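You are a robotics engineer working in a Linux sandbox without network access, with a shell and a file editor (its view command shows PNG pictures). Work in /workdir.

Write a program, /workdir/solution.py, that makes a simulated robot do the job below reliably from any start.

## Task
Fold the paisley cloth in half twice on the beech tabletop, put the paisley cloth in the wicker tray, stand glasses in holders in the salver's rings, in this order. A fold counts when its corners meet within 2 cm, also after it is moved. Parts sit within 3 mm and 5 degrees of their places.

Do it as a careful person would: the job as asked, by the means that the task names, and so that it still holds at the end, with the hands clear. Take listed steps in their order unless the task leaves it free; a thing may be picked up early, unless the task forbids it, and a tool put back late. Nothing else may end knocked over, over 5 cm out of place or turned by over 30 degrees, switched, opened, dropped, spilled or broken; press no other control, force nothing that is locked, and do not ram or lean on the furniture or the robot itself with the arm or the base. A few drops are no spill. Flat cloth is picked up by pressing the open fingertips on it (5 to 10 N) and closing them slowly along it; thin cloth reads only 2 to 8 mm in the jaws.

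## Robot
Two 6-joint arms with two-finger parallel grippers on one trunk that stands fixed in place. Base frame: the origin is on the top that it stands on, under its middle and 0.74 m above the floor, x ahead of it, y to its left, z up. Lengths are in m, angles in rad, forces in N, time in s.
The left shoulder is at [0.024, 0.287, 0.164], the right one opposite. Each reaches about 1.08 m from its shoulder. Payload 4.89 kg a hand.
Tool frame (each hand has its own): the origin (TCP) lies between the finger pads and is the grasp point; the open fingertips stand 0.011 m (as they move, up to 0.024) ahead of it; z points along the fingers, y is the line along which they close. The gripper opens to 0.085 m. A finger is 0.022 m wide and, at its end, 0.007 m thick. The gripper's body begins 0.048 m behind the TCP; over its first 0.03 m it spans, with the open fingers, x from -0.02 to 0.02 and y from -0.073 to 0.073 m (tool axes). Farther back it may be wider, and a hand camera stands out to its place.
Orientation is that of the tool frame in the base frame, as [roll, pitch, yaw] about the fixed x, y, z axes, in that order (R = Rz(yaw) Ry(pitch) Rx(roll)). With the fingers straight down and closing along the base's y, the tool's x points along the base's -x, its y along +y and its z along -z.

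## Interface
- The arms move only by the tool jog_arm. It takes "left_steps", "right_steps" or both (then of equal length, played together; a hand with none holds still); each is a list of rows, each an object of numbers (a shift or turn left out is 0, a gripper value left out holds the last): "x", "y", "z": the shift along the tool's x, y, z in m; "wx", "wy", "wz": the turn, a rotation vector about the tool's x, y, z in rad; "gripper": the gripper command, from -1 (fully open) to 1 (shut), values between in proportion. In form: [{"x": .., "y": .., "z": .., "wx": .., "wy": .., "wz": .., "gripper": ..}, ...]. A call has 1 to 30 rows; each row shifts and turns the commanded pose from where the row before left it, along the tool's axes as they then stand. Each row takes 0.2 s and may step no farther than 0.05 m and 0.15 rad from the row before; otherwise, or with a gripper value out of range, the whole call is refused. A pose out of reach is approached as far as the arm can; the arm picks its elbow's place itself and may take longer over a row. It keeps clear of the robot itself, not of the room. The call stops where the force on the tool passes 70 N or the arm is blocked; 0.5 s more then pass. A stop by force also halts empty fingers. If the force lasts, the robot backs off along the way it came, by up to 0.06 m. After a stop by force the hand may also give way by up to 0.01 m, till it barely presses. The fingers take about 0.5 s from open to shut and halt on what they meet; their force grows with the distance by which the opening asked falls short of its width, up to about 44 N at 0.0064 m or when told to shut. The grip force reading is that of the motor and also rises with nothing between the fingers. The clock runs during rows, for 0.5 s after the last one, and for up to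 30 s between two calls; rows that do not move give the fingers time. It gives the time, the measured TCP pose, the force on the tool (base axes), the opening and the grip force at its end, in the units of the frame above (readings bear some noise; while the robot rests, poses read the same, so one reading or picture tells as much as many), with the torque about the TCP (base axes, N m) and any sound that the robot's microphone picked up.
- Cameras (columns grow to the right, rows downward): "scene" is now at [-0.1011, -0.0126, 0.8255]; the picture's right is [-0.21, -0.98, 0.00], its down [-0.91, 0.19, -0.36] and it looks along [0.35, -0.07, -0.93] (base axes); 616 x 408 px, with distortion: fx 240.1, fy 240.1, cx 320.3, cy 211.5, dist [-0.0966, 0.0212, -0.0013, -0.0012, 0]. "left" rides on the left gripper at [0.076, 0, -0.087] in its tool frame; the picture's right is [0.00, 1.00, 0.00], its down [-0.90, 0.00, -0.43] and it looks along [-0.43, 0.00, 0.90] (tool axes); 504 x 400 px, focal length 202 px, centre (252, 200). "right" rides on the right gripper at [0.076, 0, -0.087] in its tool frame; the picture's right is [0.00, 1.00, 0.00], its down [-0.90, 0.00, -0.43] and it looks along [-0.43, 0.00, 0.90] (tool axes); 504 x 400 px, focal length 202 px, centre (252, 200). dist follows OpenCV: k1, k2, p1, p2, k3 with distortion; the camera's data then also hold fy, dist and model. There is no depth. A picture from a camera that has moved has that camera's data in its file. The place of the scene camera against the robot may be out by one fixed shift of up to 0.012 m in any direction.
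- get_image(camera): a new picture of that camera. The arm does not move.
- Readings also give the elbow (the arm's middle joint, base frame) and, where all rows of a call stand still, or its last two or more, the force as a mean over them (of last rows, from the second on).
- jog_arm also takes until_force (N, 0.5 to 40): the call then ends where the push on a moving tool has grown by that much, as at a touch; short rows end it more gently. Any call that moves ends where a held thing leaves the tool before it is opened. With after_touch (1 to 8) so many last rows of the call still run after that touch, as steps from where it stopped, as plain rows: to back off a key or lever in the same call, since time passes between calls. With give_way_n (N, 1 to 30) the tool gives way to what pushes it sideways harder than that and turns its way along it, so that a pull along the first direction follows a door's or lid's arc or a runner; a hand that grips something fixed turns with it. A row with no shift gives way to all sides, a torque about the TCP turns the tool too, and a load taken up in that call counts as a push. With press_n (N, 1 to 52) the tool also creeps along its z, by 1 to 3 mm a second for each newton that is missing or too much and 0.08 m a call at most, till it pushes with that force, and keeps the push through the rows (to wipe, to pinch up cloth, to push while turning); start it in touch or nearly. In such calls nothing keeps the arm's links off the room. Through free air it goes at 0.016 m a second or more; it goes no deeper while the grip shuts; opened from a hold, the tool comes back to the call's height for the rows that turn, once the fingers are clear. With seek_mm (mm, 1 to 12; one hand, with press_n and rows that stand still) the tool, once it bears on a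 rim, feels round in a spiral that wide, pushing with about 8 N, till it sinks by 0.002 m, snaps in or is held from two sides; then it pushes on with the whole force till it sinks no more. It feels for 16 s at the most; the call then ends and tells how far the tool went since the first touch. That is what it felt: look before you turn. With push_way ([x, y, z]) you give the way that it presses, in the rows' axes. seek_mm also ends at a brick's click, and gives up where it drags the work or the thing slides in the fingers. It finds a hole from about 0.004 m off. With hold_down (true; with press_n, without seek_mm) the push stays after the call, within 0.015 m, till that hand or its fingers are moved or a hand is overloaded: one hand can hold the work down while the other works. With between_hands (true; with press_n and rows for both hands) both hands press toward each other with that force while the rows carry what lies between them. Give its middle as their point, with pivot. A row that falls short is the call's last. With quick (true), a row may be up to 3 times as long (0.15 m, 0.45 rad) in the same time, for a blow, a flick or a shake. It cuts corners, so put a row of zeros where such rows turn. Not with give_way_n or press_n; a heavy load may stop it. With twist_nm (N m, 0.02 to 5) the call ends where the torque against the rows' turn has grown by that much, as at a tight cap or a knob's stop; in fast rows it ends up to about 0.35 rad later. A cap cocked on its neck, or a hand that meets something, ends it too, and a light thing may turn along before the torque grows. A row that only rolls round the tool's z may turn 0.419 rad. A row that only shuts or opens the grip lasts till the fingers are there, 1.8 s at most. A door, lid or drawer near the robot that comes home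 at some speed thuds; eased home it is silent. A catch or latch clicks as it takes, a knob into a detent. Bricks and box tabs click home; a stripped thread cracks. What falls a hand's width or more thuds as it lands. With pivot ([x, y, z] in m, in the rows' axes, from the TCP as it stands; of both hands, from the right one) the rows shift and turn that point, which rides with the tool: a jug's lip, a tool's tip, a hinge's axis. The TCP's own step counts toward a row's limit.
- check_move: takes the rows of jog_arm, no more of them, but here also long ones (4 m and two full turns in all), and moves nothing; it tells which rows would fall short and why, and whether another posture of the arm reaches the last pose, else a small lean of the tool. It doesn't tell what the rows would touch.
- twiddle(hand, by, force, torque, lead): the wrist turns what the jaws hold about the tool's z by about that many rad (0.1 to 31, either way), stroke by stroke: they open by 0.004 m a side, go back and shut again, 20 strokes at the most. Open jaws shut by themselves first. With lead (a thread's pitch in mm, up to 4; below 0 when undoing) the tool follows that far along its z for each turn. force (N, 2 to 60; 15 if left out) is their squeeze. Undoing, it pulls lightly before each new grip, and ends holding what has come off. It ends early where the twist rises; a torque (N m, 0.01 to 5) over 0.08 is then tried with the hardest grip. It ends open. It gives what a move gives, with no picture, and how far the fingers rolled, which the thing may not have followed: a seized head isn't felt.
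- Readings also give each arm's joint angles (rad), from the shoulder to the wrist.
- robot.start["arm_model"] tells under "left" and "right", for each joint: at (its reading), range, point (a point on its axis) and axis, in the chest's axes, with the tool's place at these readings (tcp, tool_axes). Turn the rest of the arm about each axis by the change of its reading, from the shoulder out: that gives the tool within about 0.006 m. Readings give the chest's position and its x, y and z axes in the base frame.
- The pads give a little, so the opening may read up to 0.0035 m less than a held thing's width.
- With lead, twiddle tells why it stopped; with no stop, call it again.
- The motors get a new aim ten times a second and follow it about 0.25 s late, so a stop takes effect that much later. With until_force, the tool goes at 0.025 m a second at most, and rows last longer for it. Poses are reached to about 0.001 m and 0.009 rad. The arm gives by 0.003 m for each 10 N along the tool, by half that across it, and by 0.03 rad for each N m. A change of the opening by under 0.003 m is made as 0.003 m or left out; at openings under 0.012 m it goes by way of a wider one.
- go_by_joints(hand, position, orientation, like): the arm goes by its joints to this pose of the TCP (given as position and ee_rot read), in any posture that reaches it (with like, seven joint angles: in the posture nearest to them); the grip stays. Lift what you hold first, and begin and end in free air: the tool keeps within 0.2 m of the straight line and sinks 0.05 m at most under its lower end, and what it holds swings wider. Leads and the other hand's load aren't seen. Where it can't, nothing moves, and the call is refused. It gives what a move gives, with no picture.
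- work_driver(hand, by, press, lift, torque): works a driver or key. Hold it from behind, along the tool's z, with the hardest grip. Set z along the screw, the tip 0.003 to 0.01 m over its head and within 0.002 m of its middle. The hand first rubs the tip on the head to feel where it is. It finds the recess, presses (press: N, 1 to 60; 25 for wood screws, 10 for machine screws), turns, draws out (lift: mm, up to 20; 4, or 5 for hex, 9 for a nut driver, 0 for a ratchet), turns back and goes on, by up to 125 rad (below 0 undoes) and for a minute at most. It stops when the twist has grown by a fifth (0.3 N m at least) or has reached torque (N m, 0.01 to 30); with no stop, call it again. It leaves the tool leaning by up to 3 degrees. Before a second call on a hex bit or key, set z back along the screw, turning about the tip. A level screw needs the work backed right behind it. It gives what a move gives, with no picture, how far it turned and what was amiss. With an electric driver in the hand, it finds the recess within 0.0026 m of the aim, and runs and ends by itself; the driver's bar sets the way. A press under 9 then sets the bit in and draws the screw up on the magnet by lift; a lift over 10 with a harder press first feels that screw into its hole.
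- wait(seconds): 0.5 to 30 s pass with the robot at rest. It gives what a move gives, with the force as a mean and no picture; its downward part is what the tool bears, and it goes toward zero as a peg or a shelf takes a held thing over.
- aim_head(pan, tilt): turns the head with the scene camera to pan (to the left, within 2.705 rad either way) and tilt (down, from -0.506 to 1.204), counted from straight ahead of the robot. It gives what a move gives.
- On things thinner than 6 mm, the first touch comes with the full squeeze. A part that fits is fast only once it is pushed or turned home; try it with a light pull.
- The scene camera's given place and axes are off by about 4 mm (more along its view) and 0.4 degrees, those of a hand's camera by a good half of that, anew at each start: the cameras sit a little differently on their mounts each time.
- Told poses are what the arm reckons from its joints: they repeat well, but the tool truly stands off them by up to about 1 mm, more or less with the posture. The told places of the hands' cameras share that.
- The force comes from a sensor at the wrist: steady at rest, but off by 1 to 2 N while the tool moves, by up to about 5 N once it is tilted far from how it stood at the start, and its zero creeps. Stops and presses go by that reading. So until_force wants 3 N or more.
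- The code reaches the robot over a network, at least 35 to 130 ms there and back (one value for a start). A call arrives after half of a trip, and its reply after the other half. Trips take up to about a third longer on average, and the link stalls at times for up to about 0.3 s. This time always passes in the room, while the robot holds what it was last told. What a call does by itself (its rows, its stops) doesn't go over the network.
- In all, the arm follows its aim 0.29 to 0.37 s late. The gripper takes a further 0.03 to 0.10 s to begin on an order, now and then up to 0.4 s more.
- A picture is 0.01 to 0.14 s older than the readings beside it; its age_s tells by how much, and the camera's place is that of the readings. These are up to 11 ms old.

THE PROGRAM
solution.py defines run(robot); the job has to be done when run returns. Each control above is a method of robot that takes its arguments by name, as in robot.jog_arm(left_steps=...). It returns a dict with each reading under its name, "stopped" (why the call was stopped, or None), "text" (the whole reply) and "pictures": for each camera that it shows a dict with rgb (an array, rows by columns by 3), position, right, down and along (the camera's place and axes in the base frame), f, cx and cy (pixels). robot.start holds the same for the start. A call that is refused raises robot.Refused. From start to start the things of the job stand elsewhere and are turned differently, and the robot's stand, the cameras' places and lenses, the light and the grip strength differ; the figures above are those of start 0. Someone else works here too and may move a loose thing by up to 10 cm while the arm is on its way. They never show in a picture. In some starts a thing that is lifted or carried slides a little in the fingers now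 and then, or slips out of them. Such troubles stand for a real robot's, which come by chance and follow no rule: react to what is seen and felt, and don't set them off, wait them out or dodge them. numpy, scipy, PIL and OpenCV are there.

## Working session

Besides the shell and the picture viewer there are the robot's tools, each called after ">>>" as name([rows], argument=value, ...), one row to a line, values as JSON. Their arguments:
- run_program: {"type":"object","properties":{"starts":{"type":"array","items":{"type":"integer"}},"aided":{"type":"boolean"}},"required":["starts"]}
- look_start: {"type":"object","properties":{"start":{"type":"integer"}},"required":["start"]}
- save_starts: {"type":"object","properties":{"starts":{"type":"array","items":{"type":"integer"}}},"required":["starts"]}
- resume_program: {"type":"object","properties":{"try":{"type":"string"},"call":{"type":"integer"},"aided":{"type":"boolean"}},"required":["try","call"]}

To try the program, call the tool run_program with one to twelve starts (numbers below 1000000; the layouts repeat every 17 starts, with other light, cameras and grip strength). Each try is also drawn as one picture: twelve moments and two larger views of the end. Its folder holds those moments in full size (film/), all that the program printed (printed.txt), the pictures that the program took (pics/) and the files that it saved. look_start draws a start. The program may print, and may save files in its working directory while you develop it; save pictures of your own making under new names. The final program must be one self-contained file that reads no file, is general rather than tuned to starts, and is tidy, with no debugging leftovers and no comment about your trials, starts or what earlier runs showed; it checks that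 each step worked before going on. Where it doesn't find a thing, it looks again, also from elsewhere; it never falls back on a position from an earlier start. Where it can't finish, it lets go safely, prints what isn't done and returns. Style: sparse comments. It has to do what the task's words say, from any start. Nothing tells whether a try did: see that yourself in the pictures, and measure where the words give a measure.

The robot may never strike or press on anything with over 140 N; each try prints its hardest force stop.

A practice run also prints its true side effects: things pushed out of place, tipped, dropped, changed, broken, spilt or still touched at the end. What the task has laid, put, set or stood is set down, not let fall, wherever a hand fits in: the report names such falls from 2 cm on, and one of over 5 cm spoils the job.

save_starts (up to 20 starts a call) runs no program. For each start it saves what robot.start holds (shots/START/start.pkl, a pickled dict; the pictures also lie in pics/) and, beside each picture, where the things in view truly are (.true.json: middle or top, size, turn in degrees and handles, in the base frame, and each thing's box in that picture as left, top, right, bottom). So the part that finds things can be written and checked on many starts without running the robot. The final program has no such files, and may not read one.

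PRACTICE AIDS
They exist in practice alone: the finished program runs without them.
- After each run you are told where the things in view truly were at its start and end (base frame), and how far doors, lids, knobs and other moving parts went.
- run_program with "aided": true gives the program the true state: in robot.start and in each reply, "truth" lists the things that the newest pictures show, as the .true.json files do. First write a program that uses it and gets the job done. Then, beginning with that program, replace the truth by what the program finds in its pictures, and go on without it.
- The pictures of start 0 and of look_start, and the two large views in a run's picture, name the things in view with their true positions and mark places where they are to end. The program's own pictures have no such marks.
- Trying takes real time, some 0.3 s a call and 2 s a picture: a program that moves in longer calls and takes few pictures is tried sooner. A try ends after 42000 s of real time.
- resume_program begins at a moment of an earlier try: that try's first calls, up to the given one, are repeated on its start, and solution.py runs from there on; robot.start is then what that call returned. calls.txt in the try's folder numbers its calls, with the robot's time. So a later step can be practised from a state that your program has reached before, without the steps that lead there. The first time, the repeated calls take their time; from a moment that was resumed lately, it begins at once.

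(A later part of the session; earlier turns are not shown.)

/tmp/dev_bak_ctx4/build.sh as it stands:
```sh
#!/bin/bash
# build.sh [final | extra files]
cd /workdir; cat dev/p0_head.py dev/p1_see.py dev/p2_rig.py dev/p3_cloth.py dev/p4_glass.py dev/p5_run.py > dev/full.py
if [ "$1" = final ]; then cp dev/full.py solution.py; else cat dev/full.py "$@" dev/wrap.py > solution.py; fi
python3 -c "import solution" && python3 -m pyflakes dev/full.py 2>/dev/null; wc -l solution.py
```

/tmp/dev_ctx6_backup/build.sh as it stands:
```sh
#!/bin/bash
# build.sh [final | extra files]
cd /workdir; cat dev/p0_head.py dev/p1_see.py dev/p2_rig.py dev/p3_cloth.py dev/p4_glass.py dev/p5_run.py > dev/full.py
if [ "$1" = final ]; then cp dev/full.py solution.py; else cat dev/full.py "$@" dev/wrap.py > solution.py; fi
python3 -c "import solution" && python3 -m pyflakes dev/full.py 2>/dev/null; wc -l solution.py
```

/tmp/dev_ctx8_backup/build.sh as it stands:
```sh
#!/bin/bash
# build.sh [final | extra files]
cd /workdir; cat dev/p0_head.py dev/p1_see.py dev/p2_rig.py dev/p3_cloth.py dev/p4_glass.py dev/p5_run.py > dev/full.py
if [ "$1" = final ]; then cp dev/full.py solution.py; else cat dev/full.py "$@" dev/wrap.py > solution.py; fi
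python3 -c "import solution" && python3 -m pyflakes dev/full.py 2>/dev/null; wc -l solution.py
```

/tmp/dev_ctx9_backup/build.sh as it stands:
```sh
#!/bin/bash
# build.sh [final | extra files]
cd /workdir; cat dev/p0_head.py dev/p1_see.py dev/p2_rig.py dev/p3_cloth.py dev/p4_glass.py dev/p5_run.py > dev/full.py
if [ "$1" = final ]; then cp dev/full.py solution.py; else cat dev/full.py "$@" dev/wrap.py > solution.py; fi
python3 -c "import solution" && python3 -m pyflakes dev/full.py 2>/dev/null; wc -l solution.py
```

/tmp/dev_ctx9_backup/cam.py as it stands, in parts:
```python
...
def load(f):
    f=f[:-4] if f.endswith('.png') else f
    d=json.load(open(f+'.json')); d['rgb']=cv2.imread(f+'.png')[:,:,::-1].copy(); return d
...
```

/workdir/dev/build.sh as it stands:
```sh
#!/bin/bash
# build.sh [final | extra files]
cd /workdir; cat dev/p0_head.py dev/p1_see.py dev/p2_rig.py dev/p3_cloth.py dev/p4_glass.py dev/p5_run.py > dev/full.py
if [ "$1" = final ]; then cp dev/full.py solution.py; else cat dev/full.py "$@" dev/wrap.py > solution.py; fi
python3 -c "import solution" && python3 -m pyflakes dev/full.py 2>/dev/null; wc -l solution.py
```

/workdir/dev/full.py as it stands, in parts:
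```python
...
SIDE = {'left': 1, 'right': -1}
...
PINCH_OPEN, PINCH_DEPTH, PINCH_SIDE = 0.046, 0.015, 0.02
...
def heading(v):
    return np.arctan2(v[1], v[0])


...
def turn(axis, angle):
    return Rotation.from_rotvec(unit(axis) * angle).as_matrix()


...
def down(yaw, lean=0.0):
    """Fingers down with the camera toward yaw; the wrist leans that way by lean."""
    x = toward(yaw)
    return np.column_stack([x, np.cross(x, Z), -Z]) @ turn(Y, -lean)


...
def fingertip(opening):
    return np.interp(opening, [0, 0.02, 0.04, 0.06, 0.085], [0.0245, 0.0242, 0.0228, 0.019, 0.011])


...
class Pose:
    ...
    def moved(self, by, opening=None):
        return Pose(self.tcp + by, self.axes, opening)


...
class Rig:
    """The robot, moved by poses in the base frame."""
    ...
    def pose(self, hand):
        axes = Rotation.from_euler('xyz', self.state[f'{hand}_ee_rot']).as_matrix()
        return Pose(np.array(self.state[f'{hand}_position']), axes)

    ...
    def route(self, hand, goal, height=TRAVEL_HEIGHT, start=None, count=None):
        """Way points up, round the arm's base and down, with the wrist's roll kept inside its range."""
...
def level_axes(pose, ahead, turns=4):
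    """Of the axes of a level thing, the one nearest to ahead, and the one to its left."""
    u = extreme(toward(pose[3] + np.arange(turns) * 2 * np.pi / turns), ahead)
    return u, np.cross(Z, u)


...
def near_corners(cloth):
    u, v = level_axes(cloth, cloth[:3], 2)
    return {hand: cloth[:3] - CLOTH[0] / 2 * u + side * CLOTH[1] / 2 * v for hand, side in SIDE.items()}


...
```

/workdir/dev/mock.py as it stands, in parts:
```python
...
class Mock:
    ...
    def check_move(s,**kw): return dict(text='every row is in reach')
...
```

>>> run_program(starts=[5000,5001,5002,5003,5004,5005,5006,5007,5008,5009,5010,5011])

```text
start 5000: the program ran to its end; ended at 165 s after 84 calls; force stops 0; side effects: none; picture: runs/027_start5000/film.png
truly, at the start (base frame, m): paisley cloth middle [0.317, 0.037, 0.001], its own corners [[0.354, -0.219, 0.001], [0.565, -0.005, 0.001], [0.282, 0.282, 0.001], [0.07, 0.067, 0.001]], 100% lying open; beech tabletop top [0.141, 0.071, 0.0], turned -45.0 degrees; bread tray top [0.607, 0.226, 0.005], turned 53.0 degrees; tea salver middle [0.211, -0.3, 0.006], turned 44.0 degrees; silver glass holder middle [0.062, -0.239, 0.029], turned 45.0 degrees; ruby glass middle [-0.003, -0.173, 0.047], turned 45.0 degrees; silver glass holder middle [0.115, -0.186, 0.029], turned 45.0 degrees; ruby glass middle [0.05, -0.12, 0.047], turned 45.0 degrees; silver glass holder middle [0.168, -0.133, 0.029], turned 45.0 degrees; ruby glass middle [0.103, -0.067, 0.047], turned 45.0 degrees; wicker tray middle [0.607, 0.226, 0.018], turned 53.0 degrees
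truly, at the end (base frame, m): paisley cloth middle [0.317, 0.037, 0.001], its own corners [[0.354, -0.219, 0.001], [0.565, -0.005, 0.001], [0.282, 0.282, 0.001], [0.07, 0.067, 0.001]], 100% lying open; beech tabletop top [0.141, 0.071, 0.0], turned -45.0 degrees; bread tray top [0.607, 0.226, 0.005], turned 53.0 degrees; tea salver middle [0.211, -0.3, 0.006], turned 44.0 degrees; silver glass holder middle [0.062, -0.239, 0.029], turned 45.0 degrees; ruby glass middle [-0.003, -0.173, 0.047], turned 45.0 degrees; silver glass holder middle [0.115, -0.186, 0.029], turned 45.0 degrees; ruby glass middle [0.05, -0.12, 0.047], turned 45.0 degrees; silver glass holder middle [0.168, -0.133, 0.029], turned 45.0 degrees; ruby glass middle [0.103, -0.067, 0.047], turned 45.0 degrees; tea glass board middle [0.085, -0.156, 0.004], turned 45.0 degrees
Stopped: an arm fell short of its goal. Not done: folding the cloth and laying it in the tray; standing the glasses in the rings.

start 5001: the program ran to its end; ended at 581 s after 317 calls; force stops 0; side effects: none; picture: runs/027_start5001/film.png
truly, at the start (base frame, m): paisley cloth middle [0.398, 0.133, 0.001], its own corners [[0.413, -0.125, 0.001], [0.642, 0.071, 0.001], [0.383, 0.38, 0.001], [0.154, 0.183, 0.001]], 100% lying open; beech tabletop top [0.212, 0.141, 0.0], turned -45.0 degrees; bread tray top [0.66, 0.312, 0.005], turned 33.0 degrees; tea salver middle [0.282, -0.232, 0.006], turned 46.0 degrees; silver glass holder middle [0.138, -0.156, 0.029], turned 42.0 degrees; ruby glass middle [0.076, -0.087, 0.047], turned 42.0 degrees; silver glass holder middle [0.194, -0.106, 0.029], turned 42.0 degrees; ruby glass middle [0.132, -0.037, 0.047], turned 42.0 degrees; silver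 glass holder middle [0.25, -0.056, 0.029], turned 42.0 degrees; ruby glass middle [0.188, 0.013, 0.047], turned 42.0 degrees; wicker tray middle [0.66, 0.312, 0.018], turned 33.0 degrees
truly, at the end (base frame, m): paisley cloth middle [0.662, 0.311, 0.012], its own corners [[0.652, 0.189, 0.009], [0.653, 0.194, 0.013], [0.654, 0.196, 0.006], [0.654, 0.199, 0.008]], 26% lying open; beech tabletop top [0.212, 0.141, 0.0], turned -45.0 degrees; bread tray top [0.66, 0.312, 0.005], turned 33.0 degrees; tea salver middle [0.282, -0.233, 0.006], turned 46.0 degrees; silver glass holder middle [0.342, -0.188, 0.025], turned 47.0 degrees; ruby glass middle [0.333, -0.18, 0.051], turned 41.0 degrees; silver glass holder middle [0.292, -0.241, 0.025], turned 47.0 degrees; ruby glass middle [0.283, -0.233, 0.051], turned 36.0 degrees; silver glass holder middle [0.239, -0.296, 0.025], turned 48.0 degrees; ruby glass middle [0.23, -0.288, 0.051], turned 41.0 degrees

start 5002: the program ran to its end; ended at 596 s after 383 calls; force stops 0; side effects: none; picture: runs/027_start5002/film.png
truly, at the start (base frame, m): paisley cloth middle [0.328, 0.078, 0.001], its own corners [[0.35, -0.18, 0.001], [0.574, 0.022, 0.001], [0.308, 0.324, 0.001], [0.084, 0.122, 0.001]], 100% lying open; beech tabletop top [0.141, 0.071, 0.0], turned -45.0 degrees; bread tray top [0.594, 0.212, 0.005], turned 43.0 degrees; tea salver middle [0.217, -0.307, 0.006], turned 43.0 degrees; silver glass holder middle [0.062, -0.239, 0.029], turned 45.0 degrees; ruby glass middle [-0.003, -0.173, 0.047], turned 45.0 degrees; silver glass holder middle [0.115, -0.186, 0.029], turned 45.0 degrees; ruby glass middle [0.05, -0.12, 0.047], turned 45.0 degrees; silver glass holder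 middle [0.168, -0.133, 0.029], turned 45.0 degrees; ruby glass middle [0.103, -0.067, 0.047], turned 45.0 degrees; wicker tray middle [0.594, 0.212, 0.018], turned 43.0 degrees
truly, at the end (base frame, m): paisley cloth middle [0.597, 0.206, 0.012], its own corners [[0.611, 0.087, 0.01], [0.612, 0.092, 0.014], [0.608, 0.09, 0.006], [0.611, 0.094, 0.008]], 27% lying open; beech tabletop top [0.141, 0.071, 0.0], turned -45.0 degrees; bread tray top [0.594, 0.212, 0.005], turned 43.0 degrees; tea salver middle [0.217, -0.307, 0.006], turned 43.0 degrees; silver glass holder middle [0.28, -0.266, 0.025], turned 43.0 degrees; ruby glass middle [0.273, -0.258, 0.051], turned 44.0 degrees; silver glass holder middle [0.225, -0.316, 0.025], turned 45.0 degrees; ruby glass middle [0.217, -0.308, 0.051], turned 40.0 degrees; silver glass holder middle [0.173, -0.364, 0.025], turned 65.0 degrees; ruby glass middle [0.161, -0.36, 0.051], turned 45.0 degrees
Trying again: the holder is no longer where it was.

start 5003: the program ran to its end; ended at 584 s after 318 calls; force stops 0; side effects: none; picture: runs/027_start5003/film.png
truly, at the start (base frame, m): paisley cloth middle [0.353, 0.098, 0.001], its own corners [[0.414, -0.153, 0.001], [0.604, 0.081, 0.001], [0.295, 0.339, 0.001], [0.105, 0.105, 0.001]], 100% lying open; beech tabletop top [0.177, 0.106, 0.0], turned -45.0 degrees; bread tray top [0.633, 0.243, 0.005], turned 44.0 degrees; tea salver middle [0.255, -0.26, 0.006], turned 42.0 degrees; silver glass holder middle [0.097, -0.203, 0.029], turned 45.0 degrees; ruby glass middle [0.032, -0.138, 0.047], turned 45.0 degrees; silver glass holder middle [0.15, -0.15, 0.029], turned 45.0 degrees; ruby glass middle [0.085, -0.085, 0.047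], turned 45.0 degrees; silver glass holder middle [0.203, -0.097, 0.029], turned 45.0 degrees; ruby glass middle [0.138, -0.032, 0.047], turned 45.0 degrees; wicker tray middle [0.633, 0.243, 0.018], turned 44.0 degrees
truly, at the end (base frame, m): paisley cloth middle [0.633, 0.24, 0.012], its own corners [[0.648, 0.121, 0.009], [0.647, 0.128, 0.014], [0.644, 0.124, 0.006], [0.644, 0.128, 0.008]], 27% lying open; beech tabletop top [0.177, 0.106, 0.0], turned -45.0 degrees; bread tray top [0.633, 0.243, 0.005], turned 44.0 degrees; tea salver middle [0.255, -0.26, 0.006], turned 42.0 degrees; silver glass holder middle [0.319, -0.218, 0.025], turned 45.0 degrees; ruby glass middle [0.31, -0.209, 0.051], turned 45.0 degrees; silver glass holder middle [0.264, -0.27, 0.025], turned 40.0 degrees; ruby glass middle [0.256, -0.261, 0.051], turned 45.0 degrees; silver glass holder middle [0.209, -0.32, 0.025], turned 45.0 degrees; ruby glass middle [0.201, -0.311, 0.051], turned 45.0 degrees

start 5004: the program ran to its end; ended at 574 s after 369 calls; force stops 0; side effects: none; picture: runs/027_start5004/film.png
truly, at the start (base frame, m): paisley cloth middle [0.325, 0.076, 0.001], its own corners [[0.377, -0.178, 0.001], [0.575, 0.05, 0.001], [0.274, 0.318, 0.001], [0.077, 0.09, 0.001]], 100% lying open; beech tabletop top [0.141, 0.071, 0.0], turned -45.0 degrees; bread tray top [0.599, 0.249, 0.005], turned 44.0 degrees; tea salver middle [0.243, -0.269, 0.006], turned 49.0 degrees; silver glass holder middle [0.062, -0.239, 0.029], turned 45.0 degrees; ruby glass middle [-0.003, -0.173, 0.047], turned 45.0 degrees; silver glass holder middle [0.115, -0.186, 0.029], turned 45.0 degrees; ruby glass middle [0.05, -0.12, 0.047], turned 45.0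 degrees; silver glass holder middle [0.168, -0.133, 0.029], turned 45.0 degrees; ruby glass middle [0.103, -0.067, 0.047], turned 45.0 degrees; wicker tray middle [0.599, 0.249, 0.018], turned 44.0 degrees
truly, at the end (base frame, m): paisley cloth middle [0.601, 0.246, 0.012], its own corners [[0.615, 0.126, 0.009], [0.617, 0.133, 0.012], [0.615, 0.128, 0.006], [0.618, 0.133, 0.008]], 26% lying open; beech tabletop top [0.141, 0.071, 0.0], turned -45.0 degrees; bread tray top [0.599, 0.249, 0.005], turned 44.0 degrees; tea salver middle [0.243, -0.269, 0.006], turned 49.0 degrees; silver glass holder middle [0.303, -0.221, 0.025], turned 49.0 degrees; ruby glass middle [0.294, -0.213, 0.051], turned 45.0 degrees; silver glass holder middle [0.253, -0.278, 0.025], turned 50.0 degrees; ruby glass middle [0.244, -0.27, 0.051], turned 45.0 degrees; silver glass holder middle [0.206, -0.332, 0.025], turned 66.0 degrees; ruby glass middle [0.196, -0.327, 0.051], turned 45.0 degrees

start 5005: the program ran to its end; ended at 578 s after 370 calls; force stops 0; side effects: none; picture: runs/027_start5005/film.png
truly, at the start (base frame, m): paisley cloth middle [0.331, 0.088, 0.001], its own corners [[0.379, -0.167, 0.001], [0.581, 0.058, 0.001], [0.285, 0.331, 0.001], [0.083, 0.107, 0.001]], 100% lying open; beech tabletop top [0.141, 0.071, 0.0], turned -45.0 degrees; bread tray top [0.584, 0.254, 0.005], turned 35.0 degrees; tea salver middle [0.205, -0.276, 0.006], turned 45.0 degrees; silver glass holder middle [0.062, -0.239, 0.029], turned 45.0 degrees; ruby glass middle [-0.003, -0.173, 0.047], turned 45.0 degrees; silver glass holder middle [0.115, -0.186, 0.029], turned 45.0 degrees; ruby glass middle [0.05, -0.12, 0.047], turned 45.0 degrees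; silver glass holder middle [0.168, -0.133, 0.029], turned 45.0 degrees; ruby glass middle [0.103, -0.067, 0.047], turned 45.0 degrees; wicker tray middle [0.584, 0.254, 0.018], turned 35.0 degrees
truly, at the end (base frame, m): paisley cloth middle [0.579, 0.251, 0.013], its own corners [[0.576, 0.131, 0.009], [0.576, 0.134, 0.016], [0.573, 0.135, 0.006], [0.573, 0.14, 0.008]], 26% lying open; beech tabletop top [0.141, 0.071, 0.0], turned -45.0 degrees; bread tray top [0.584, 0.254, 0.005], turned 35.0 degrees; tea salver middle [0.205, -0.276, 0.006], turned 45.0 degrees; silver glass holder middle [0.268, -0.23, 0.025], turned 49.0 degrees; ruby glass middle [0.259, -0.221, 0.051], turned 46.0 degrees; silver glass holder middle [0.213, -0.284, 0.025], turned 45.0 degrees; ruby glass middle [0.204, -0.275, 0.051], turned 44.0 degrees; silver glass holder middle [0.164, -0.33, 0.025], turned 80.0 degrees; ruby glass middle [0.152, -0.327, 0.051], turned 44.0 degrees

start 5006: the program ran to its end; ended at 649 s after 398 calls; force stops 0; side effects: none; picture: runs/027_start5006/film.png
truly, at the start (base frame, m): paisley cloth middle [0.347, 0.067, 0.001], its own corners [[0.368, -0.191, 0.001], [0.593, 0.01, 0.001], [0.328, 0.314, 0.001], [0.103, 0.113, 0.001]], 100% lying open; beech tabletop top [0.141, 0.071, 0.0], turned -45.0 degrees; bread tray top [0.58, 0.274, 0.005], turned 48.0 degrees; tea salver middle [0.236, -0.276, 0.006], turned 44.0 degrees; silver glass holder middle [0.062, -0.239, 0.029], turned 45.0 degrees; ruby glass middle [-0.003, -0.173, 0.047], turned 45.0 degrees; silver glass holder middle [0.115, -0.186, 0.029], turned 45.0 degrees; ruby glass middle [0.05, -0.12, 0.047], turned 45.0 degrees; silver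 glass holder middle [0.2, -0.086, 0.025], turned -161.0 degrees; ruby glass middle [0.16, 0.025, 0.021], turned -45.0 degrees; wicker tray middle [0.58, 0.274, 0.018], turned 48.0 degrees
truly, at the end (base frame, m): paisley cloth middle [0.58, 0.271, 0.012], its own corners [[0.602, 0.152, 0.009], [0.604, 0.158, 0.013], [0.603, 0.157, 0.006], [0.605, 0.161, 0.008]], 25% lying open; beech tabletop top [0.141, 0.071, 0.0], turned -45.0 degrees; bread tray top [0.58, 0.274, 0.005], turned 48.0 degrees; tea salver middle [0.236, -0.276, 0.006], turned 44.0 degrees; silver glass holder middle [0.299, -0.233, 0.025], turned 45.0 degrees; ruby glass middle [0.29, -0.224, 0.051], turned 45.0 degrees; silver glass holder middle [0.244, -0.286, 0.025], turned 45.0 degrees; ruby glass middle [0.235, -0.278, 0.051], turned 45.0 degrees; silver glass holder middle [0.186, -0.317, 0.025], turned 167.0 degrees; ruby glass middle [0.183, -0.329, 0.051], turned 129.0 degrees

start 5007: the program ran to its end; ended at 599 s after 403 calls; force stops 0; side effects: none; picture: runs/027_start5007/film.png
truly, at the start (base frame, m): paisley cloth middle [0.314, 0.062, 0.001], its own corners [[0.333, -0.196, 0.006], [0.559, 0.003, 0.001], [0.297, 0.309, 0.001], [0.07, 0.109, 0.001]], 100% lying open; beech tabletop top [0.141, 0.071, 0.0], turned -45.0 degrees; bread tray top [0.599, 0.223, 0.005], turned 40.0 degrees; tea salver middle [0.239, -0.259, 0.006], turned 44.0 degrees; silver glass holder middle [0.061, -0.236, 0.029], turned 44.0 degrees; ruby glass middle [-0.004, -0.17, 0.047], turned 44.0 degrees; silver glass holder middle [0.114, -0.184, 0.029], turned 44.0 degrees; ruby glass middle [0.05, -0.118, 0.047], turned 44.0 degrees; silver glass holder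 middle [0.168, -0.132, 0.029], turned 44.0 degrees; ruby glass middle [0.104, -0.065, 0.047], turned 44.0 degrees; wicker tray middle [0.599, 0.223, 0.018], turned 40.0 degrees
truly, at the end (base frame, m): paisley cloth middle [0.597, 0.218, 0.011], its own corners [[0.607, 0.095, 0.009], [0.605, 0.101, 0.011], [0.602, 0.099, 0.006], [0.607, 0.106, 0.008]], 26% lying open; beech tabletop top [0.141, 0.071, 0.0], turned -45.0 degrees; bread tray top [0.599, 0.223, 0.005], turned 40.0 degrees; tea salver middle [0.238, -0.26, 0.006], turned 44.0 degrees; silver glass holder middle [0.301, -0.217, 0.025], turned 45.0 degrees; ruby glass middle [0.293, -0.209, 0.051], turned 44.0 degrees; silver glass holder middle [0.248, -0.269, 0.025], turned 46.0 degrees; ruby glass middle [0.24, -0.26, 0.051], turned 43.0 degrees; silver glass holder middle [0.196, -0.316, 0.025], turned 69.0 degrees; ruby glass middle [0.184, -0.312, 0.051], turned 41.0 degrees
Trying again: the glass is no longer where it was.

start 5008: the program ran to its end; ended at 832 s after 431 calls; force stops 0; side effects: none; picture: runs/027_start5008/film.png
truly, at the start (base frame, m): paisley cloth middle [0.374, 0.078, 0.001], its own corners [[0.407, -0.178, 0.001], [0.622, 0.033, 0.001], [0.343, 0.324, 0.001], [0.128, 0.113, 0.001]], 100% lying open; beech tabletop top [0.177, 0.106, 0.0], turned -45.0 degrees; bread tray top [0.627, 0.27, 0.005], turned 59.0 degrees; tea salver middle [0.253, -0.272, 0.006], turned 47.0 degrees; silver glass holder middle [0.079, -0.212, 0.029], turned 39.0 degrees; ruby glass middle [0.021, -0.139, 0.047], turned 39.0 degrees; silver glass holder middle [0.137, -0.165, 0.029], turned 39.0 degrees; ruby glass middle [0.08, -0.093, 0.047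], turned 39.0 degrees; silver glass holder middle [0.241, -0.096, 0.027], turned -125.0 degrees; ruby glass middle [0.233, 0.009, 0.021], turned 138.0 degrees; wicker tray middle [0.627, 0.27, 0.018], turned 59.0 degrees
truly, at the end (base frame, m): paisley cloth middle [0.623, 0.268, 0.012], its own corners [[0.67, 0.156, 0.009], [0.668, 0.162, 0.011], [0.667, 0.159, 0.006], [0.667, 0.164, 0.008]], 26% lying open; beech tabletop top [0.177, 0.106, 0.0], turned -45.0 degrees; bread tray top [0.627, 0.27, 0.005], turned 59.0 degrees; tea salver middle [0.253, -0.271, 0.006], turned 47.0 degrees; silver glass holder middle [0.313, -0.224, 0.025], turned 48.0 degrees; ruby glass middle [0.304, -0.217, 0.051], turned 38.0 degrees; silver glass holder middle [0.263, -0.279, 0.025], turned 48.0 degrees; ruby glass middle [0.253, -0.271, 0.051], turned 35.0 degrees; silver glass holder middle [0.191, -0.321, 0.025], turned -110.0 degrees; ruby glass middle [0.202, -0.327, 0.051], turned -17.0 degrees

start 5009: the program ran to its end; ended at 776 s after 503 calls; force stops 0; side effects: none; picture: runs/027_start5009/film.png
truly, at the start (base frame, m): paisley cloth middle [0.338, 0.081, 0.001], its own corners [[0.359, -0.177, 0.001], [0.583, 0.025, 0.001], [0.317, 0.328, 0.001], [0.093, 0.126, 0.001]], 100% lying open; beech tabletop top [0.141, 0.071, 0.0], turned -45.0 degrees; bread tray top [0.59, 0.252, 0.005], turned 52.0 degrees; tea salver middle [0.224, -0.288, 0.006], turned 48.0 degrees; silver glass holder middle [0.062, -0.239, 0.029], turned 45.0 degrees; ruby glass middle [-0.003, -0.173, 0.047], turned 45.0 degrees; silver glass holder middle [0.115, -0.186, 0.029], turned 45.0 degrees; ruby glass middle [0.05, -0.12, 0.047],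 turned 45.0 degrees; silver glass holder middle [0.227, -0.102, 0.023], turned 98.0 degrees; ruby glass middle [0.179, 0.006, 0.022], turned -58.0 degrees; wicker tray middle [0.59, 0.252, 0.018], turned 52.0 degrees
truly, at the end (base frame, m): paisley cloth middle [0.59, 0.252, 0.013], its own corners [[0.627, 0.131, 0.007], [0.626, 0.14, 0.01], [0.623, 0.143, 0.006], [0.621, 0.143, 0.008]], 26% lying open; beech tabletop top [0.141, 0.071, 0.0], turned -45.0 degrees; bread tray top [0.59, 0.252, 0.005], turned 52.0 degrees; tea salver middle [0.224, -0.287, 0.006], turned 48.0 degrees; silver glass holder middle [0.285, -0.239, 0.025], turned 50.0 degrees; ruby glass middle [0.175, -0.342, 0.051], turned 44.0 degrees; silver glass holder middle [0.232, -0.295, 0.025], turned 45.0 degrees; ruby glass middle [0.275, -0.231, 0.051], turned -104.0 degrees; silver glass holder middle [0.187, -0.346, 0.025], turned 73.0 degrees; ruby glass middle [0.223, -0.286, 0.051], turned 72.0 degrees
Trying again: the glass is no longer where it was.
Trying again: a move was stopped: stopped in row 6 (left hand): the held thing left the tool; the commanded pose is now the measured one.

start 5010: the program ran to its end; ended at 654 s after 340 calls; force stops 0; side effects: none; picture: runs/027_start5010/film.png
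truly, at the start (base frame, m): paisley cloth middle [0.422, 0.132, 0.001], its own corners [[0.466, -0.123, 0.001], [0.672, 0.097, 0.001], [0.381, 0.376, 0.001], [0.175, 0.156, 0.001]], 100% lying open; beech tabletop top [0.212, 0.141, 0.0], turned -45.0 degrees; bread tray top [0.679, 0.31, 0.005], turned 46.0 degrees; tea salver middle [0.302, -0.196, 0.006], turned 40.0 degrees; silver glass holder middle [0.133, -0.168, 0.029], turned 45.0 degrees; ruby glass middle [0.067, -0.103, 0.047], turned 45.0 degrees; silver glass holder middle [0.186, -0.115, 0.029], turned 45.0 degrees; ruby glass middle [0.12, -0.049, 0.047], turned 45.0 degrees; silver glass holder middle [0.239, -0.062, 0.029], turned 45.0 degrees; ruby glass middle [0.233, 0.091, 0.022], turned -54.0 degrees; wicker tray middle [0.679, 0.31, 0.018], turned 46.0 degrees
truly, at the end (base frame, m): paisley cloth middle [0.687, 0.311, 0.011], its own corners [[0.697, 0.189, 0.008], [0.696, 0.195, 0.011], [0.705, 0.194, 0.006], [0.695, 0.196, 0.007]], 26% lying open; beech tabletop top [0.212, 0.141, 0.0], turned -45.0 degrees; bread tray top [0.679, 0.31, 0.005], turned 46.0 degrees; tea salver middle [0.301, -0.196, 0.006], turned 41.0 degrees; silver glass holder middle [0.368, -0.155, 0.025], turned 45.0 degrees; ruby glass middle [0.359, -0.145, 0.051], turned 45.0 degrees; silver glass holder middle [0.309, -0.205, 0.025], turned 40.0 degrees; ruby glass middle [0.302, -0.195, 0.051], turned 45.0 degrees; silver glass holder middle [0.252, -0.254, 0.025], turned 40.0 degrees; ruby glass middle [0.244, -0.245, 0.051], turned -17.0 degrees

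start 5011: the program ran to its end; ended at 696 s after 388 calls; force stops 0; side effects: none; picture: runs/027_start5011/film.png
truly, at the start (base frame, m): paisley cloth middle [0.398, 0.139, 0.001], its own corners [[0.461, -0.112, 0.001], [0.65, 0.123, 0.001], [0.338, 0.379, 0.001], [0.15, 0.144, 0.001]], 100% lying open; beech tabletop top [0.212, 0.141, 0.0], turned -45.0 degrees; bread tray top [0.668, 0.293, 0.005], turned 46.0 degrees; tea salver middle [0.28, -0.238, 0.006], turned 46.0 degrees; silver glass holder middle [0.144, -0.15, 0.029], turned 44.0 degrees; ruby glass middle [0.08, -0.083, 0.047], turned 44.0 degrees; silver glass holder middle [0.198, -0.097, 0.029], turned 44.0 degrees; ruby glass middle [0.134, -0.031, 0.047], turned 44.0 degrees; silver glass holder middle [0.252, -0.045, 0.029], turned 44.0 degrees; ruby glass middle [0.188, 0.021, 0.047], turned 44.0 degrees; wicker tray middle [0.668, 0.293, 0.018], turned 46.0 degrees
truly, at the end (base frame, m): paisley cloth middle [0.673, 0.296, 0.012], its own corners [[0.69, 0.172, 0.007], [0.69, 0.179, 0.009], [0.69, 0.182, 0.006], [0.682, 0.181, 0.007]], 26% lying open; beech tabletop top [0.212, 0.141, 0.0], turned -45.0 degrees; bread tray top [0.668, 0.293, 0.005], turned 46.0 degrees; tea salver middle [0.278, -0.259, 0.006], turned 53.0 degrees; silver glass holder middle [0.333, -0.206, 0.025], turned 51.0 degrees; ruby glass middle [0.323, -0.198, 0.051], turned 44.0 degrees; silver glass holder middle [0.288, -0.267, 0.025], turned 51.0 degrees; ruby glass middle [0.279, -0.259, 0.051], turned 43.0 degrees; silver glass holder middle [0.244, -0.327, 0.025], turned 57.0 degrees; ruby glass middle [0.234, -0.32, 0.051], turned 36.0 degrees
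Trying again: the holder is no longer where it was.
Trying again: an arm fell short of its goal.
```

```bash
cd /workdir; tail -32 runs/027_start5000/calls.txt | cut -c1-260; ls runs/027_start5000/pics | tail -8
```

```text
53 94.2 s jog_arm
54 94.2 s get_image
55 94.4 s check_move
56 98.1 s jog_arm
57 98.2 s get_image
58 113.2 s jog_arm
59 118.4 s jog_arm
60 118.5 s check_move
61 124.8 s jog_arm
62 129.0 s jog_arm
63 129.1 s get_image
64 129.2 s check_move
65 133.0 s jog_arm
66 133.1 s get_image
67 133.2 s check_move
68 139.3 s jog_arm
69 139.4 s get_image
70 140.6 s check_move
71 147.3 s jog_arm
72 147.4 s get_image
73 147.5 s check_move
74 149.3 s jog_arm
75 149.4 s get_image
76 156.2 s jog_arm
77 158.5 s jog_arm
78 158.6 s get_image
79 158.7 s get_image
80 160.3 s jog_arm
81 161.9 s jog_arm
82 162.8 s jog_arm
83 164.4 s jog_arm
84 165.3 s jog_arm
090_right.json
090_right.png
094_right.json
094_right.png
098_left.json
098_left.png
099_right.json
099_right.png
```

View /workdir/runs/027_start5000/film.png

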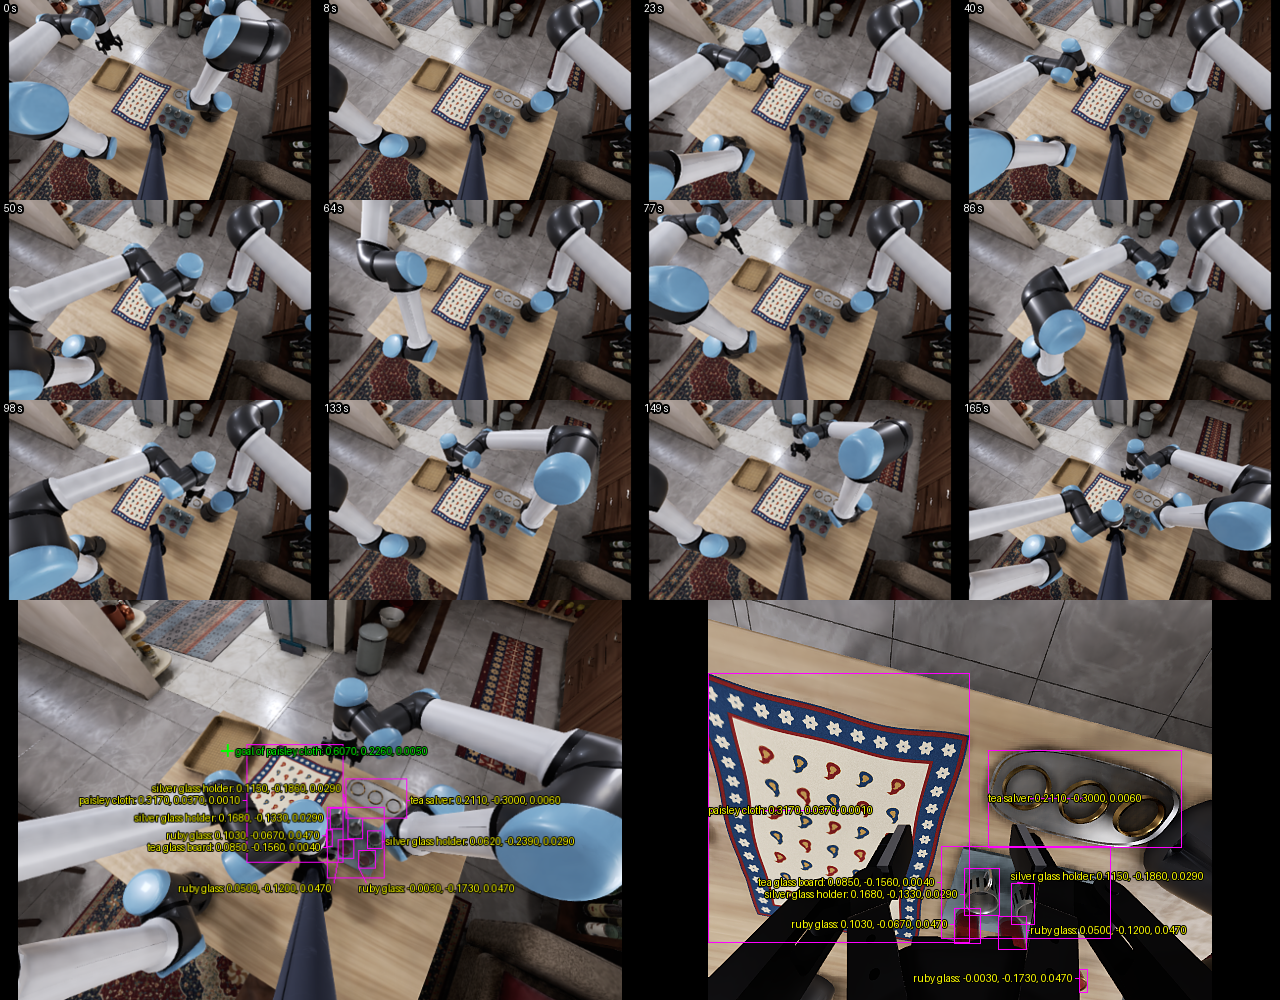

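```bash
cd /workdir; cat > dev/x8.py <<'E'

def do_job(rig, steps):
    print(rig.state['text'][:1500])
    for h in SIDE: print(h, rig.pose(h).tcp, rig.state[h + '_joint angles'])
    cloth = np.array([.317, .037, 0, np.radians(45.4)]); u, v = level_axes(cloth, cloth[:3], 2)
    for h, c in near_corners(cloth).items():
        axes = turn(v, -0.04) @ down(heading(SIDE[h] * v)); spot = c + PINCH_DEPTH * u - SIDE[h] * PINCH_SIDE * v
        p = Pose(spot + 0.014 * Z - fingertip(PINCH_OPEN) * axes[:, 2], axes, PINCH_OPEN); print('goal', p.tcp)
        rows = rig.rows({h: rig.route(h, p.moved(.05 * Z)) + [p]}, .3, 1.)[0][h]
        print(rig.robot.check_move(**{h + '_steps': rows})['text'][:600])
_i0 = Rig.__init__
def _i1(s, robot):
    if 'arm_model' not in robot.start: robot.start['arm_model'] = {h: {'point': [[.06, .42 * k, 0]]} for h, k in SIDE.items()}; print('no model')
    _i0(s, robot); print(s.base)
Rig.__init__ = _i1
E
dev/build.sh dev/x8.py; python3 - <<'E'
import json
for r in ('027_start5000','026_start308'):
    import glob
    f=sorted(glob.glob(f'/workdir/runs/{r}/pics/*scene.json'))[0]; print(r,json.load(open(f))['position'])
E
awk '{t=$2; if (NR>1) printf "%s:%s(%.1f) ", $1, substr($4,1,1), t-p; p=t}' runs/027_start5011/calls.txt | fold -w 3000 | tail -n 2
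```

```text
1743 solution.py
027_start5000 [-0.1002, -0.0184, 0.8272]
026_start308 [-0.1006, -0.0175, 0.8266]
2:j(1.8) 3:g(0.0) 4:c(1.7) 5:j(6.6) 6:j(1.9) 7:g(0.1) 8:c(0.0) 9:j(3.4) 10:g(0.0) 11:c(1.8) 12:j(3.0) 13:g(0.0) 14:c(0.1) 15:j(3.7) 16:g(0.0) 17:c(0.1) 18:j(6.2) 19:g(0.0) 20:g(1.1) 21:c(1.3) 22:j(5.4) 23:g(0.0) 24:c(0.1) 25:j(3.4) 26:g(0.0) 27:c(1.8) 28:j(4.0) 29:g(0.1) 30:c(0.1) 31:j(3.3) 32:g(0.0) 33:c(2.0) 34:j(4.5) 35:g(0.1) 36:c(0.1) 37:j(3.7) 38:g(0.0) 39:c(1.4) 40:j(4.2) 41:g(0.0) 42:c(0.1) 43:j(3.3) 44:g(0.1) 45:g(1.9) 46:c(2.2) 47:j(4.9) 48:g(0.0) 49:c(0.1) 50:j(3.4) 51:g(0.0) 52:c(1.7) 53:j(3.3) 54:g(0.0) 55:c(0.2) 56:j(3.7) 57:g(0.0) 58:j(17.0) 59:j(4.2) 60:c(0.0) 61:j(6.6) 62:j(4.9) 63:g(0.1) 64:c(0.1) 65:j(3.7) 66:g(0.0) 67:c(0.1) 68:j(6.2) 69:g(0.0) 70:c(1.1) 71:j(6.2) 72:g(0.0) 73:c(0.1) 74:j(1.7) 75:g(0.1) 76:j(6.3) 77:j(2.1) 78:g(0.0) 79:g(0.1) 80:j(2.6) 81:j(1.1) 82:j(2.4) 83:j(9.3) 84:j(3.0) 85:g(0.0) 86:g(0.1) 87:j(2.2) 88:j(0.9) 89:j(1.5) 90:g(0.1) 91:g(0.1) 92:j(2.3) 93:j(1.2) 94:c(0.0) 95:j(2.0) 96:g(0.0) 97:c(0.1) 98:j(1.9) 99:g(0.1) 100:c(0.1) 101:j(2.5) 102:j(1.2) 103:j(2.3) 104:j(2.4) 105:j(1.1) 106:j(6.8) 107:j(1.5) 108:c(0.0) 109:j(4.0) 110:g(0.0) 111:c(0.1) 112:j(4.0) 113:j(5.1) 114:j(3.3) 115:g(0.1) 116:j(2.0) 117:j(3.0) 118:c(0.0) 119:j(1.7) 120:g(0.1) 121:j(3.8) 122:j(1.1) 123:j(2.3) 124:j(6.6) 125:j(1.1) 126:c(0.1) 127:j(3.9) 128:g(0.0) 129:c(0.1) 130:j(3.8) 131:j(1.1) 132:j(2.3) 133:j(1.4) 134:j(1.1) 135:c(0.1) 136:j(3.9) 137:g(0.2) 138:c(0.1) 139:j(3.9) 140:j(9.9) 141:c(0.0) 142:j(5.9) 143:g(0.1) 144:j(3.5) 145:c(0.1) 146:j(3.3) 147:g(0.1) 148:c(0.0) 149:c(0.1) 150:c(0.0) 151:c(0.0) 152:c(0.1) 153:c(0.0) 154:j(3.8) 155:g(0.0) 156:c(0.1) 157:c(0.0) 158:c(0.1) 159:j(3.1) 160:j(6.7) 161:j(5.8) 162:c(0.0) 163:j(2.7) 164:g(0.1) 165:c(0.1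) 166:j(4.5) 167:g(0.1) 168:c(0.0) 169:j(3.8) 170:g(0.0) 171:c(11.2) 172:c(0.0) 173:c(0.1) 174:c(0.1) 175:j(2.7) 176:g(0.1) 177:j(4.3) 178:j(0.9) 179:g(0.2) 180:j(1.6) 181:g(0.1) 182:j(1.7) 183:j(1.3) 184:j(1.4) 185:j(0.9) 186:c(0.1) 187:j(4.9) 188:g(0.0) 189:c(0.1) 190:j(3.8) 191:g(0.0) 192:c(11.3) 193:c(0.0) 194:c(0.1) 195:c(0.0) 196:c(0.1) 197:c(0.1) 198:j(5.7) 199:j(2.4) 200:g(0.0) 201:j(3.9) 202:j(1.0) 203:g(0.0) 204:j(1.8) 205:g(0.0) 206:j(3.2) 207:j(1.7) 208:j(4.2) 209:g(0.0) 210:j(1.1) 211:j(2.3) 212:j(2.5) 213:c(0.1) 214:j(5.5) 215:g(0.0) 216:c(0.1) 217:j(3.8) 218:g(0.0) 219:c(10.1) 220:c(0.0) 221:c(0.1) 222:c(0.1) 223:j(2.7) 224:g(0.0) 225:j(4.1) 226:j(0.9) 227:g(0.1) 228:j(1.7) 229:g(0.0) 230:j(3.0) 231:j(1.8) 232:j(3.5) 233:g(0.1) 234:j(1.1) 235:j(2.3) 236:j(2.4) 237:c(0.0) 238:j(4.9) 239:g(0.1) 240:c(0.1) 241:j(3.7) 242:g(0.0) 243:c(12.8) 244:c(0.0) 245:c(0.1) 246:c(0.0) 247:j(2.9) 248:g(0.1) 249:j(4.0) 250:j(0.9) 251:g(0.1) 252:j(1.5) 253:g(0.0) 254:j(2.9) 255:j(1.8) 256:j(3.7) 257:g(0.1) 258:j(1.1) 259:j(2.2) 260:j(2.5) 261:c(0.1) 262:j(4.9) 263:g(0.1) 264:c(0.0) 265:j(3.8) 266:g(0.0) 267:c(5.5) 268:c(0.1) 269:c(0.0) 270:c(0.1) 271:j(2.7) 272:g(0.0) 273:j(3.0) 274:j(0.9) 275:g(0.0) 276:j(1.6) 277:g(0.1) 278:j(2.9) 279:j(1.8) 280:j(3.7) 281:g(0.1) 282:j(1.3) 283:j(1.9)
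 284:j(1.0) 285:j(0.9) 286:j(1.0) 287:j(1.0) 288:j(0.9) 289:j(2.0) 290:j(0.9) 291:j(1.0) 292:j(1.9) 293:j(1.0) 294:j(0.9) 295:j(2.0) 296:j(0.9) 297:j(1.0) 298:j(1.9) 299:j(0.9) 300:j(3.8) 301:j(2.1) 302:j(1.6) 303:j(1.3) 304:j(1.3) 305:j(1.0) 306:c(0.1) 307:j(4.9) 308:g(0.0) 309:c(0.1) 310:j(3.7) 311:g(0.1) 312:c(5.9) 313:c(0.0) 314:c(0.1) 315:c(0.0) 316:j(2.8) 317:g(0.0) 318:j(3.1) 319:j(0.9) 320:g(0.1) 321:j(1.9) 322:g(0.1) 323:j(3.1) 324:j(1.8) 325:j(3.7) 326:g(0.1) 327:j(1.1) 328:j(2.1) 329:j(1.0) 330:j(0.9) 331:j(3.5) 332:j(2.5) 333:c(0.1) 334:j(4.9) 335:g(0.0) 336:c(0.1) 337:j(3.8) 338:g(0.0) 339:c(6.3) 340:c(0.0) 341:c(0.0) 342:c(0.1) 343:j(2.7) 344:g(0.1) 345:j(2.7) 346:j(0.9) 347:g(0.0) 348:j(1.8) 349:g(0.1) 350:j(3.0) 351:j(1.8) 352:j(3.7) 353:g(0.1) 354:j(1.0) 355:j(3.5) 356:j(2.5) 357:c(0.1) 358:j(4.9) 359:g(0.0) 360:c(0.1) 361:j(3.8) 362:g(0.0) 363:c(5.5) 364:c(0.0) 365:c(0.1) 366:c(0.0) 367:j(2.6) 368:g(0.0) 369:j(2.5) 370:j(0.9) 371:g(0.1) 372:j(1.6) 373:g(0.0) 374:j(3.0) 375:j(1.7) 376:j(3.8) 377:g(0.0) 378:j(1.1) 379:j(3.5) 380:j(2.5) 381:c(0.1) 382:j(4.9) 383:g(0.1) 384:c(0.0) 385:j(3.7) 386:g(0.1) 387:j(8.7) 388:j(5.1) 
```

>>> resume_program(try="027_start5000", call=80)

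```text
start 5000: the program ran to its end; ended at 161 s after 2 calls; force stops 0; side effects: none; picture: runs/028_start5000/film.png
truly, at the start (base frame, m): paisley cloth middle [0.317, 0.037, 0.001], its own corners [[0.354, -0.219, 0.001], [0.565, -0.005, 0.001], [0.282, 0.282, 0.001], [0.07, 0.067, 0.001]], 100% lying open; beech tabletop top [0.141, 0.071, 0.0], turned -45.0 degrees; bread tray top [0.607, 0.226, 0.005], turned 53.0 degrees; tea salver middle [0.211, -0.3, 0.006], turned 44.0 degrees; silver glass holder middle [0.062, -0.239, 0.029], turned 45.0 degrees; ruby glass middle [-0.003, -0.173, 0.047], turned 45.0 degrees; silver glass holder middle [0.115, -0.186, 0.029], turned 45.0 degrees; ruby glass middle [0.05, -0.12, 0.047], turned 45.0 degrees; silver glass holder middle [0.168, -0.133, 0.029], turned 45.0 degrees; ruby glass middle [0.103, -0.067, 0.047], turned 45.0 degrees; wicker tray middle [0.607, 0.226, 0.018], turned 53.0 degrees
truly, at the end (base frame, m): paisley cloth middle [0.317, 0.037, 0.001], its own corners [[0.354, -0.219, 0.001], [0.565, -0.005, 0.001], [0.282, 0.282, 0.001], [0.07, 0.067, 0.001]], 100% lying open; bread tray top [0.607, 0.226, 0.005], turned 53.0 degrees; tea salver middle [0.211, -0.3, 0.006], turned 44.0 degrees; silver glass holder middle [0.062, -0.239, 0.029], turned 45.0 degrees; ruby glass middle [-0.003, -0.173, 0.047], turned 45.0 degrees; silver glass holder middle [0.115, -0.186, 0.029], turned 45.0 degrees; ruby glass middle [0.05, -0.12, 0.047], turned 45.0 degrees; silver glass holder middle [0.168, -0.133, 0.029], turned 45.0 degrees; ruby glass middle [0.103, -0.067, 0.047], turned 45.0 degrees; tea glass board middle [0.085, -0.156, 0.004], turned 45.0 degrees
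truly, parts that move: green gift box front wall turns from 90 (shut) to 0 (open) degrees: 0 at the start, 0 to 0 on the way, 0 at the end
{'left': array([0.06, 0.42, 0.  ]), 'right': array([ 0.06, -0.42,  0.  ])}
time: 160.3
left_position: [0.0527, -0.0159, 0.1507]
left_ee_rot: [3.1, 0.003, 2.534]
left_force: [-0.9, 0.3, 0.5]
left_torque: [-0.05, -0.11, -0.01]
left_grip_width: 0.0464
left_finger_force: 0.0
left_joint angles: [1.295, -0.042, 0.0, 2.129, 2.065, 1.606, 0.688]
left_elbow: [0.048, 0.4348, 0.5889]
left hand out of reach, approached as far as the arm can: row 4 (row 4: the arm would meet the robot's body; short by 0.018 m and 0.052 rad)
right_position: [0.3187, -0.1932, 0.1499]
right_ee_rot: [-3.105, -0.002, -0.548]
right_force: [-1.0, -0.2, -0.5]
right_torque: [0.04, -0.12, 0.01]
right_grip_width: 0.0461
right_finger_force: 0.1
right_joint angles: [0.304, -0.342, 0.0, 2.377, 2.063, 1.548, -2.29]
right_elbow: [-0.0779, -0.4561, 0.5641]
left joints allow a turn about the tool's z of: [0.698, 0.0]
right joints allow a turn about the tool's z of: [5.236, -0.698]
chest position: [0.0, -0.0, 0.164]
chest axes: [[1.0, 0.0, 0.0], [0.0, 1.0, 0.0], [0.0, 0.0, 1.0]]
head pan, tilt: [-0.298, 1.178]
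left [ 0.0527 -0.0159  0.1507] [1.295, -0.042, 0.0, 2.129, 2.065, 1.606, 0.688]
right [ 0.3187 -0.1932  0.1499] [0.304, -0.342, 0.0, 2.377, 2.063, 1.548, -2.29]
goal [0.0934 0.0666 0.0356]
every row is in reach
goal [ 0.3498 -0.1861  0.0356]
every row is in reach
calls 2 checks 2 t 160.3
```

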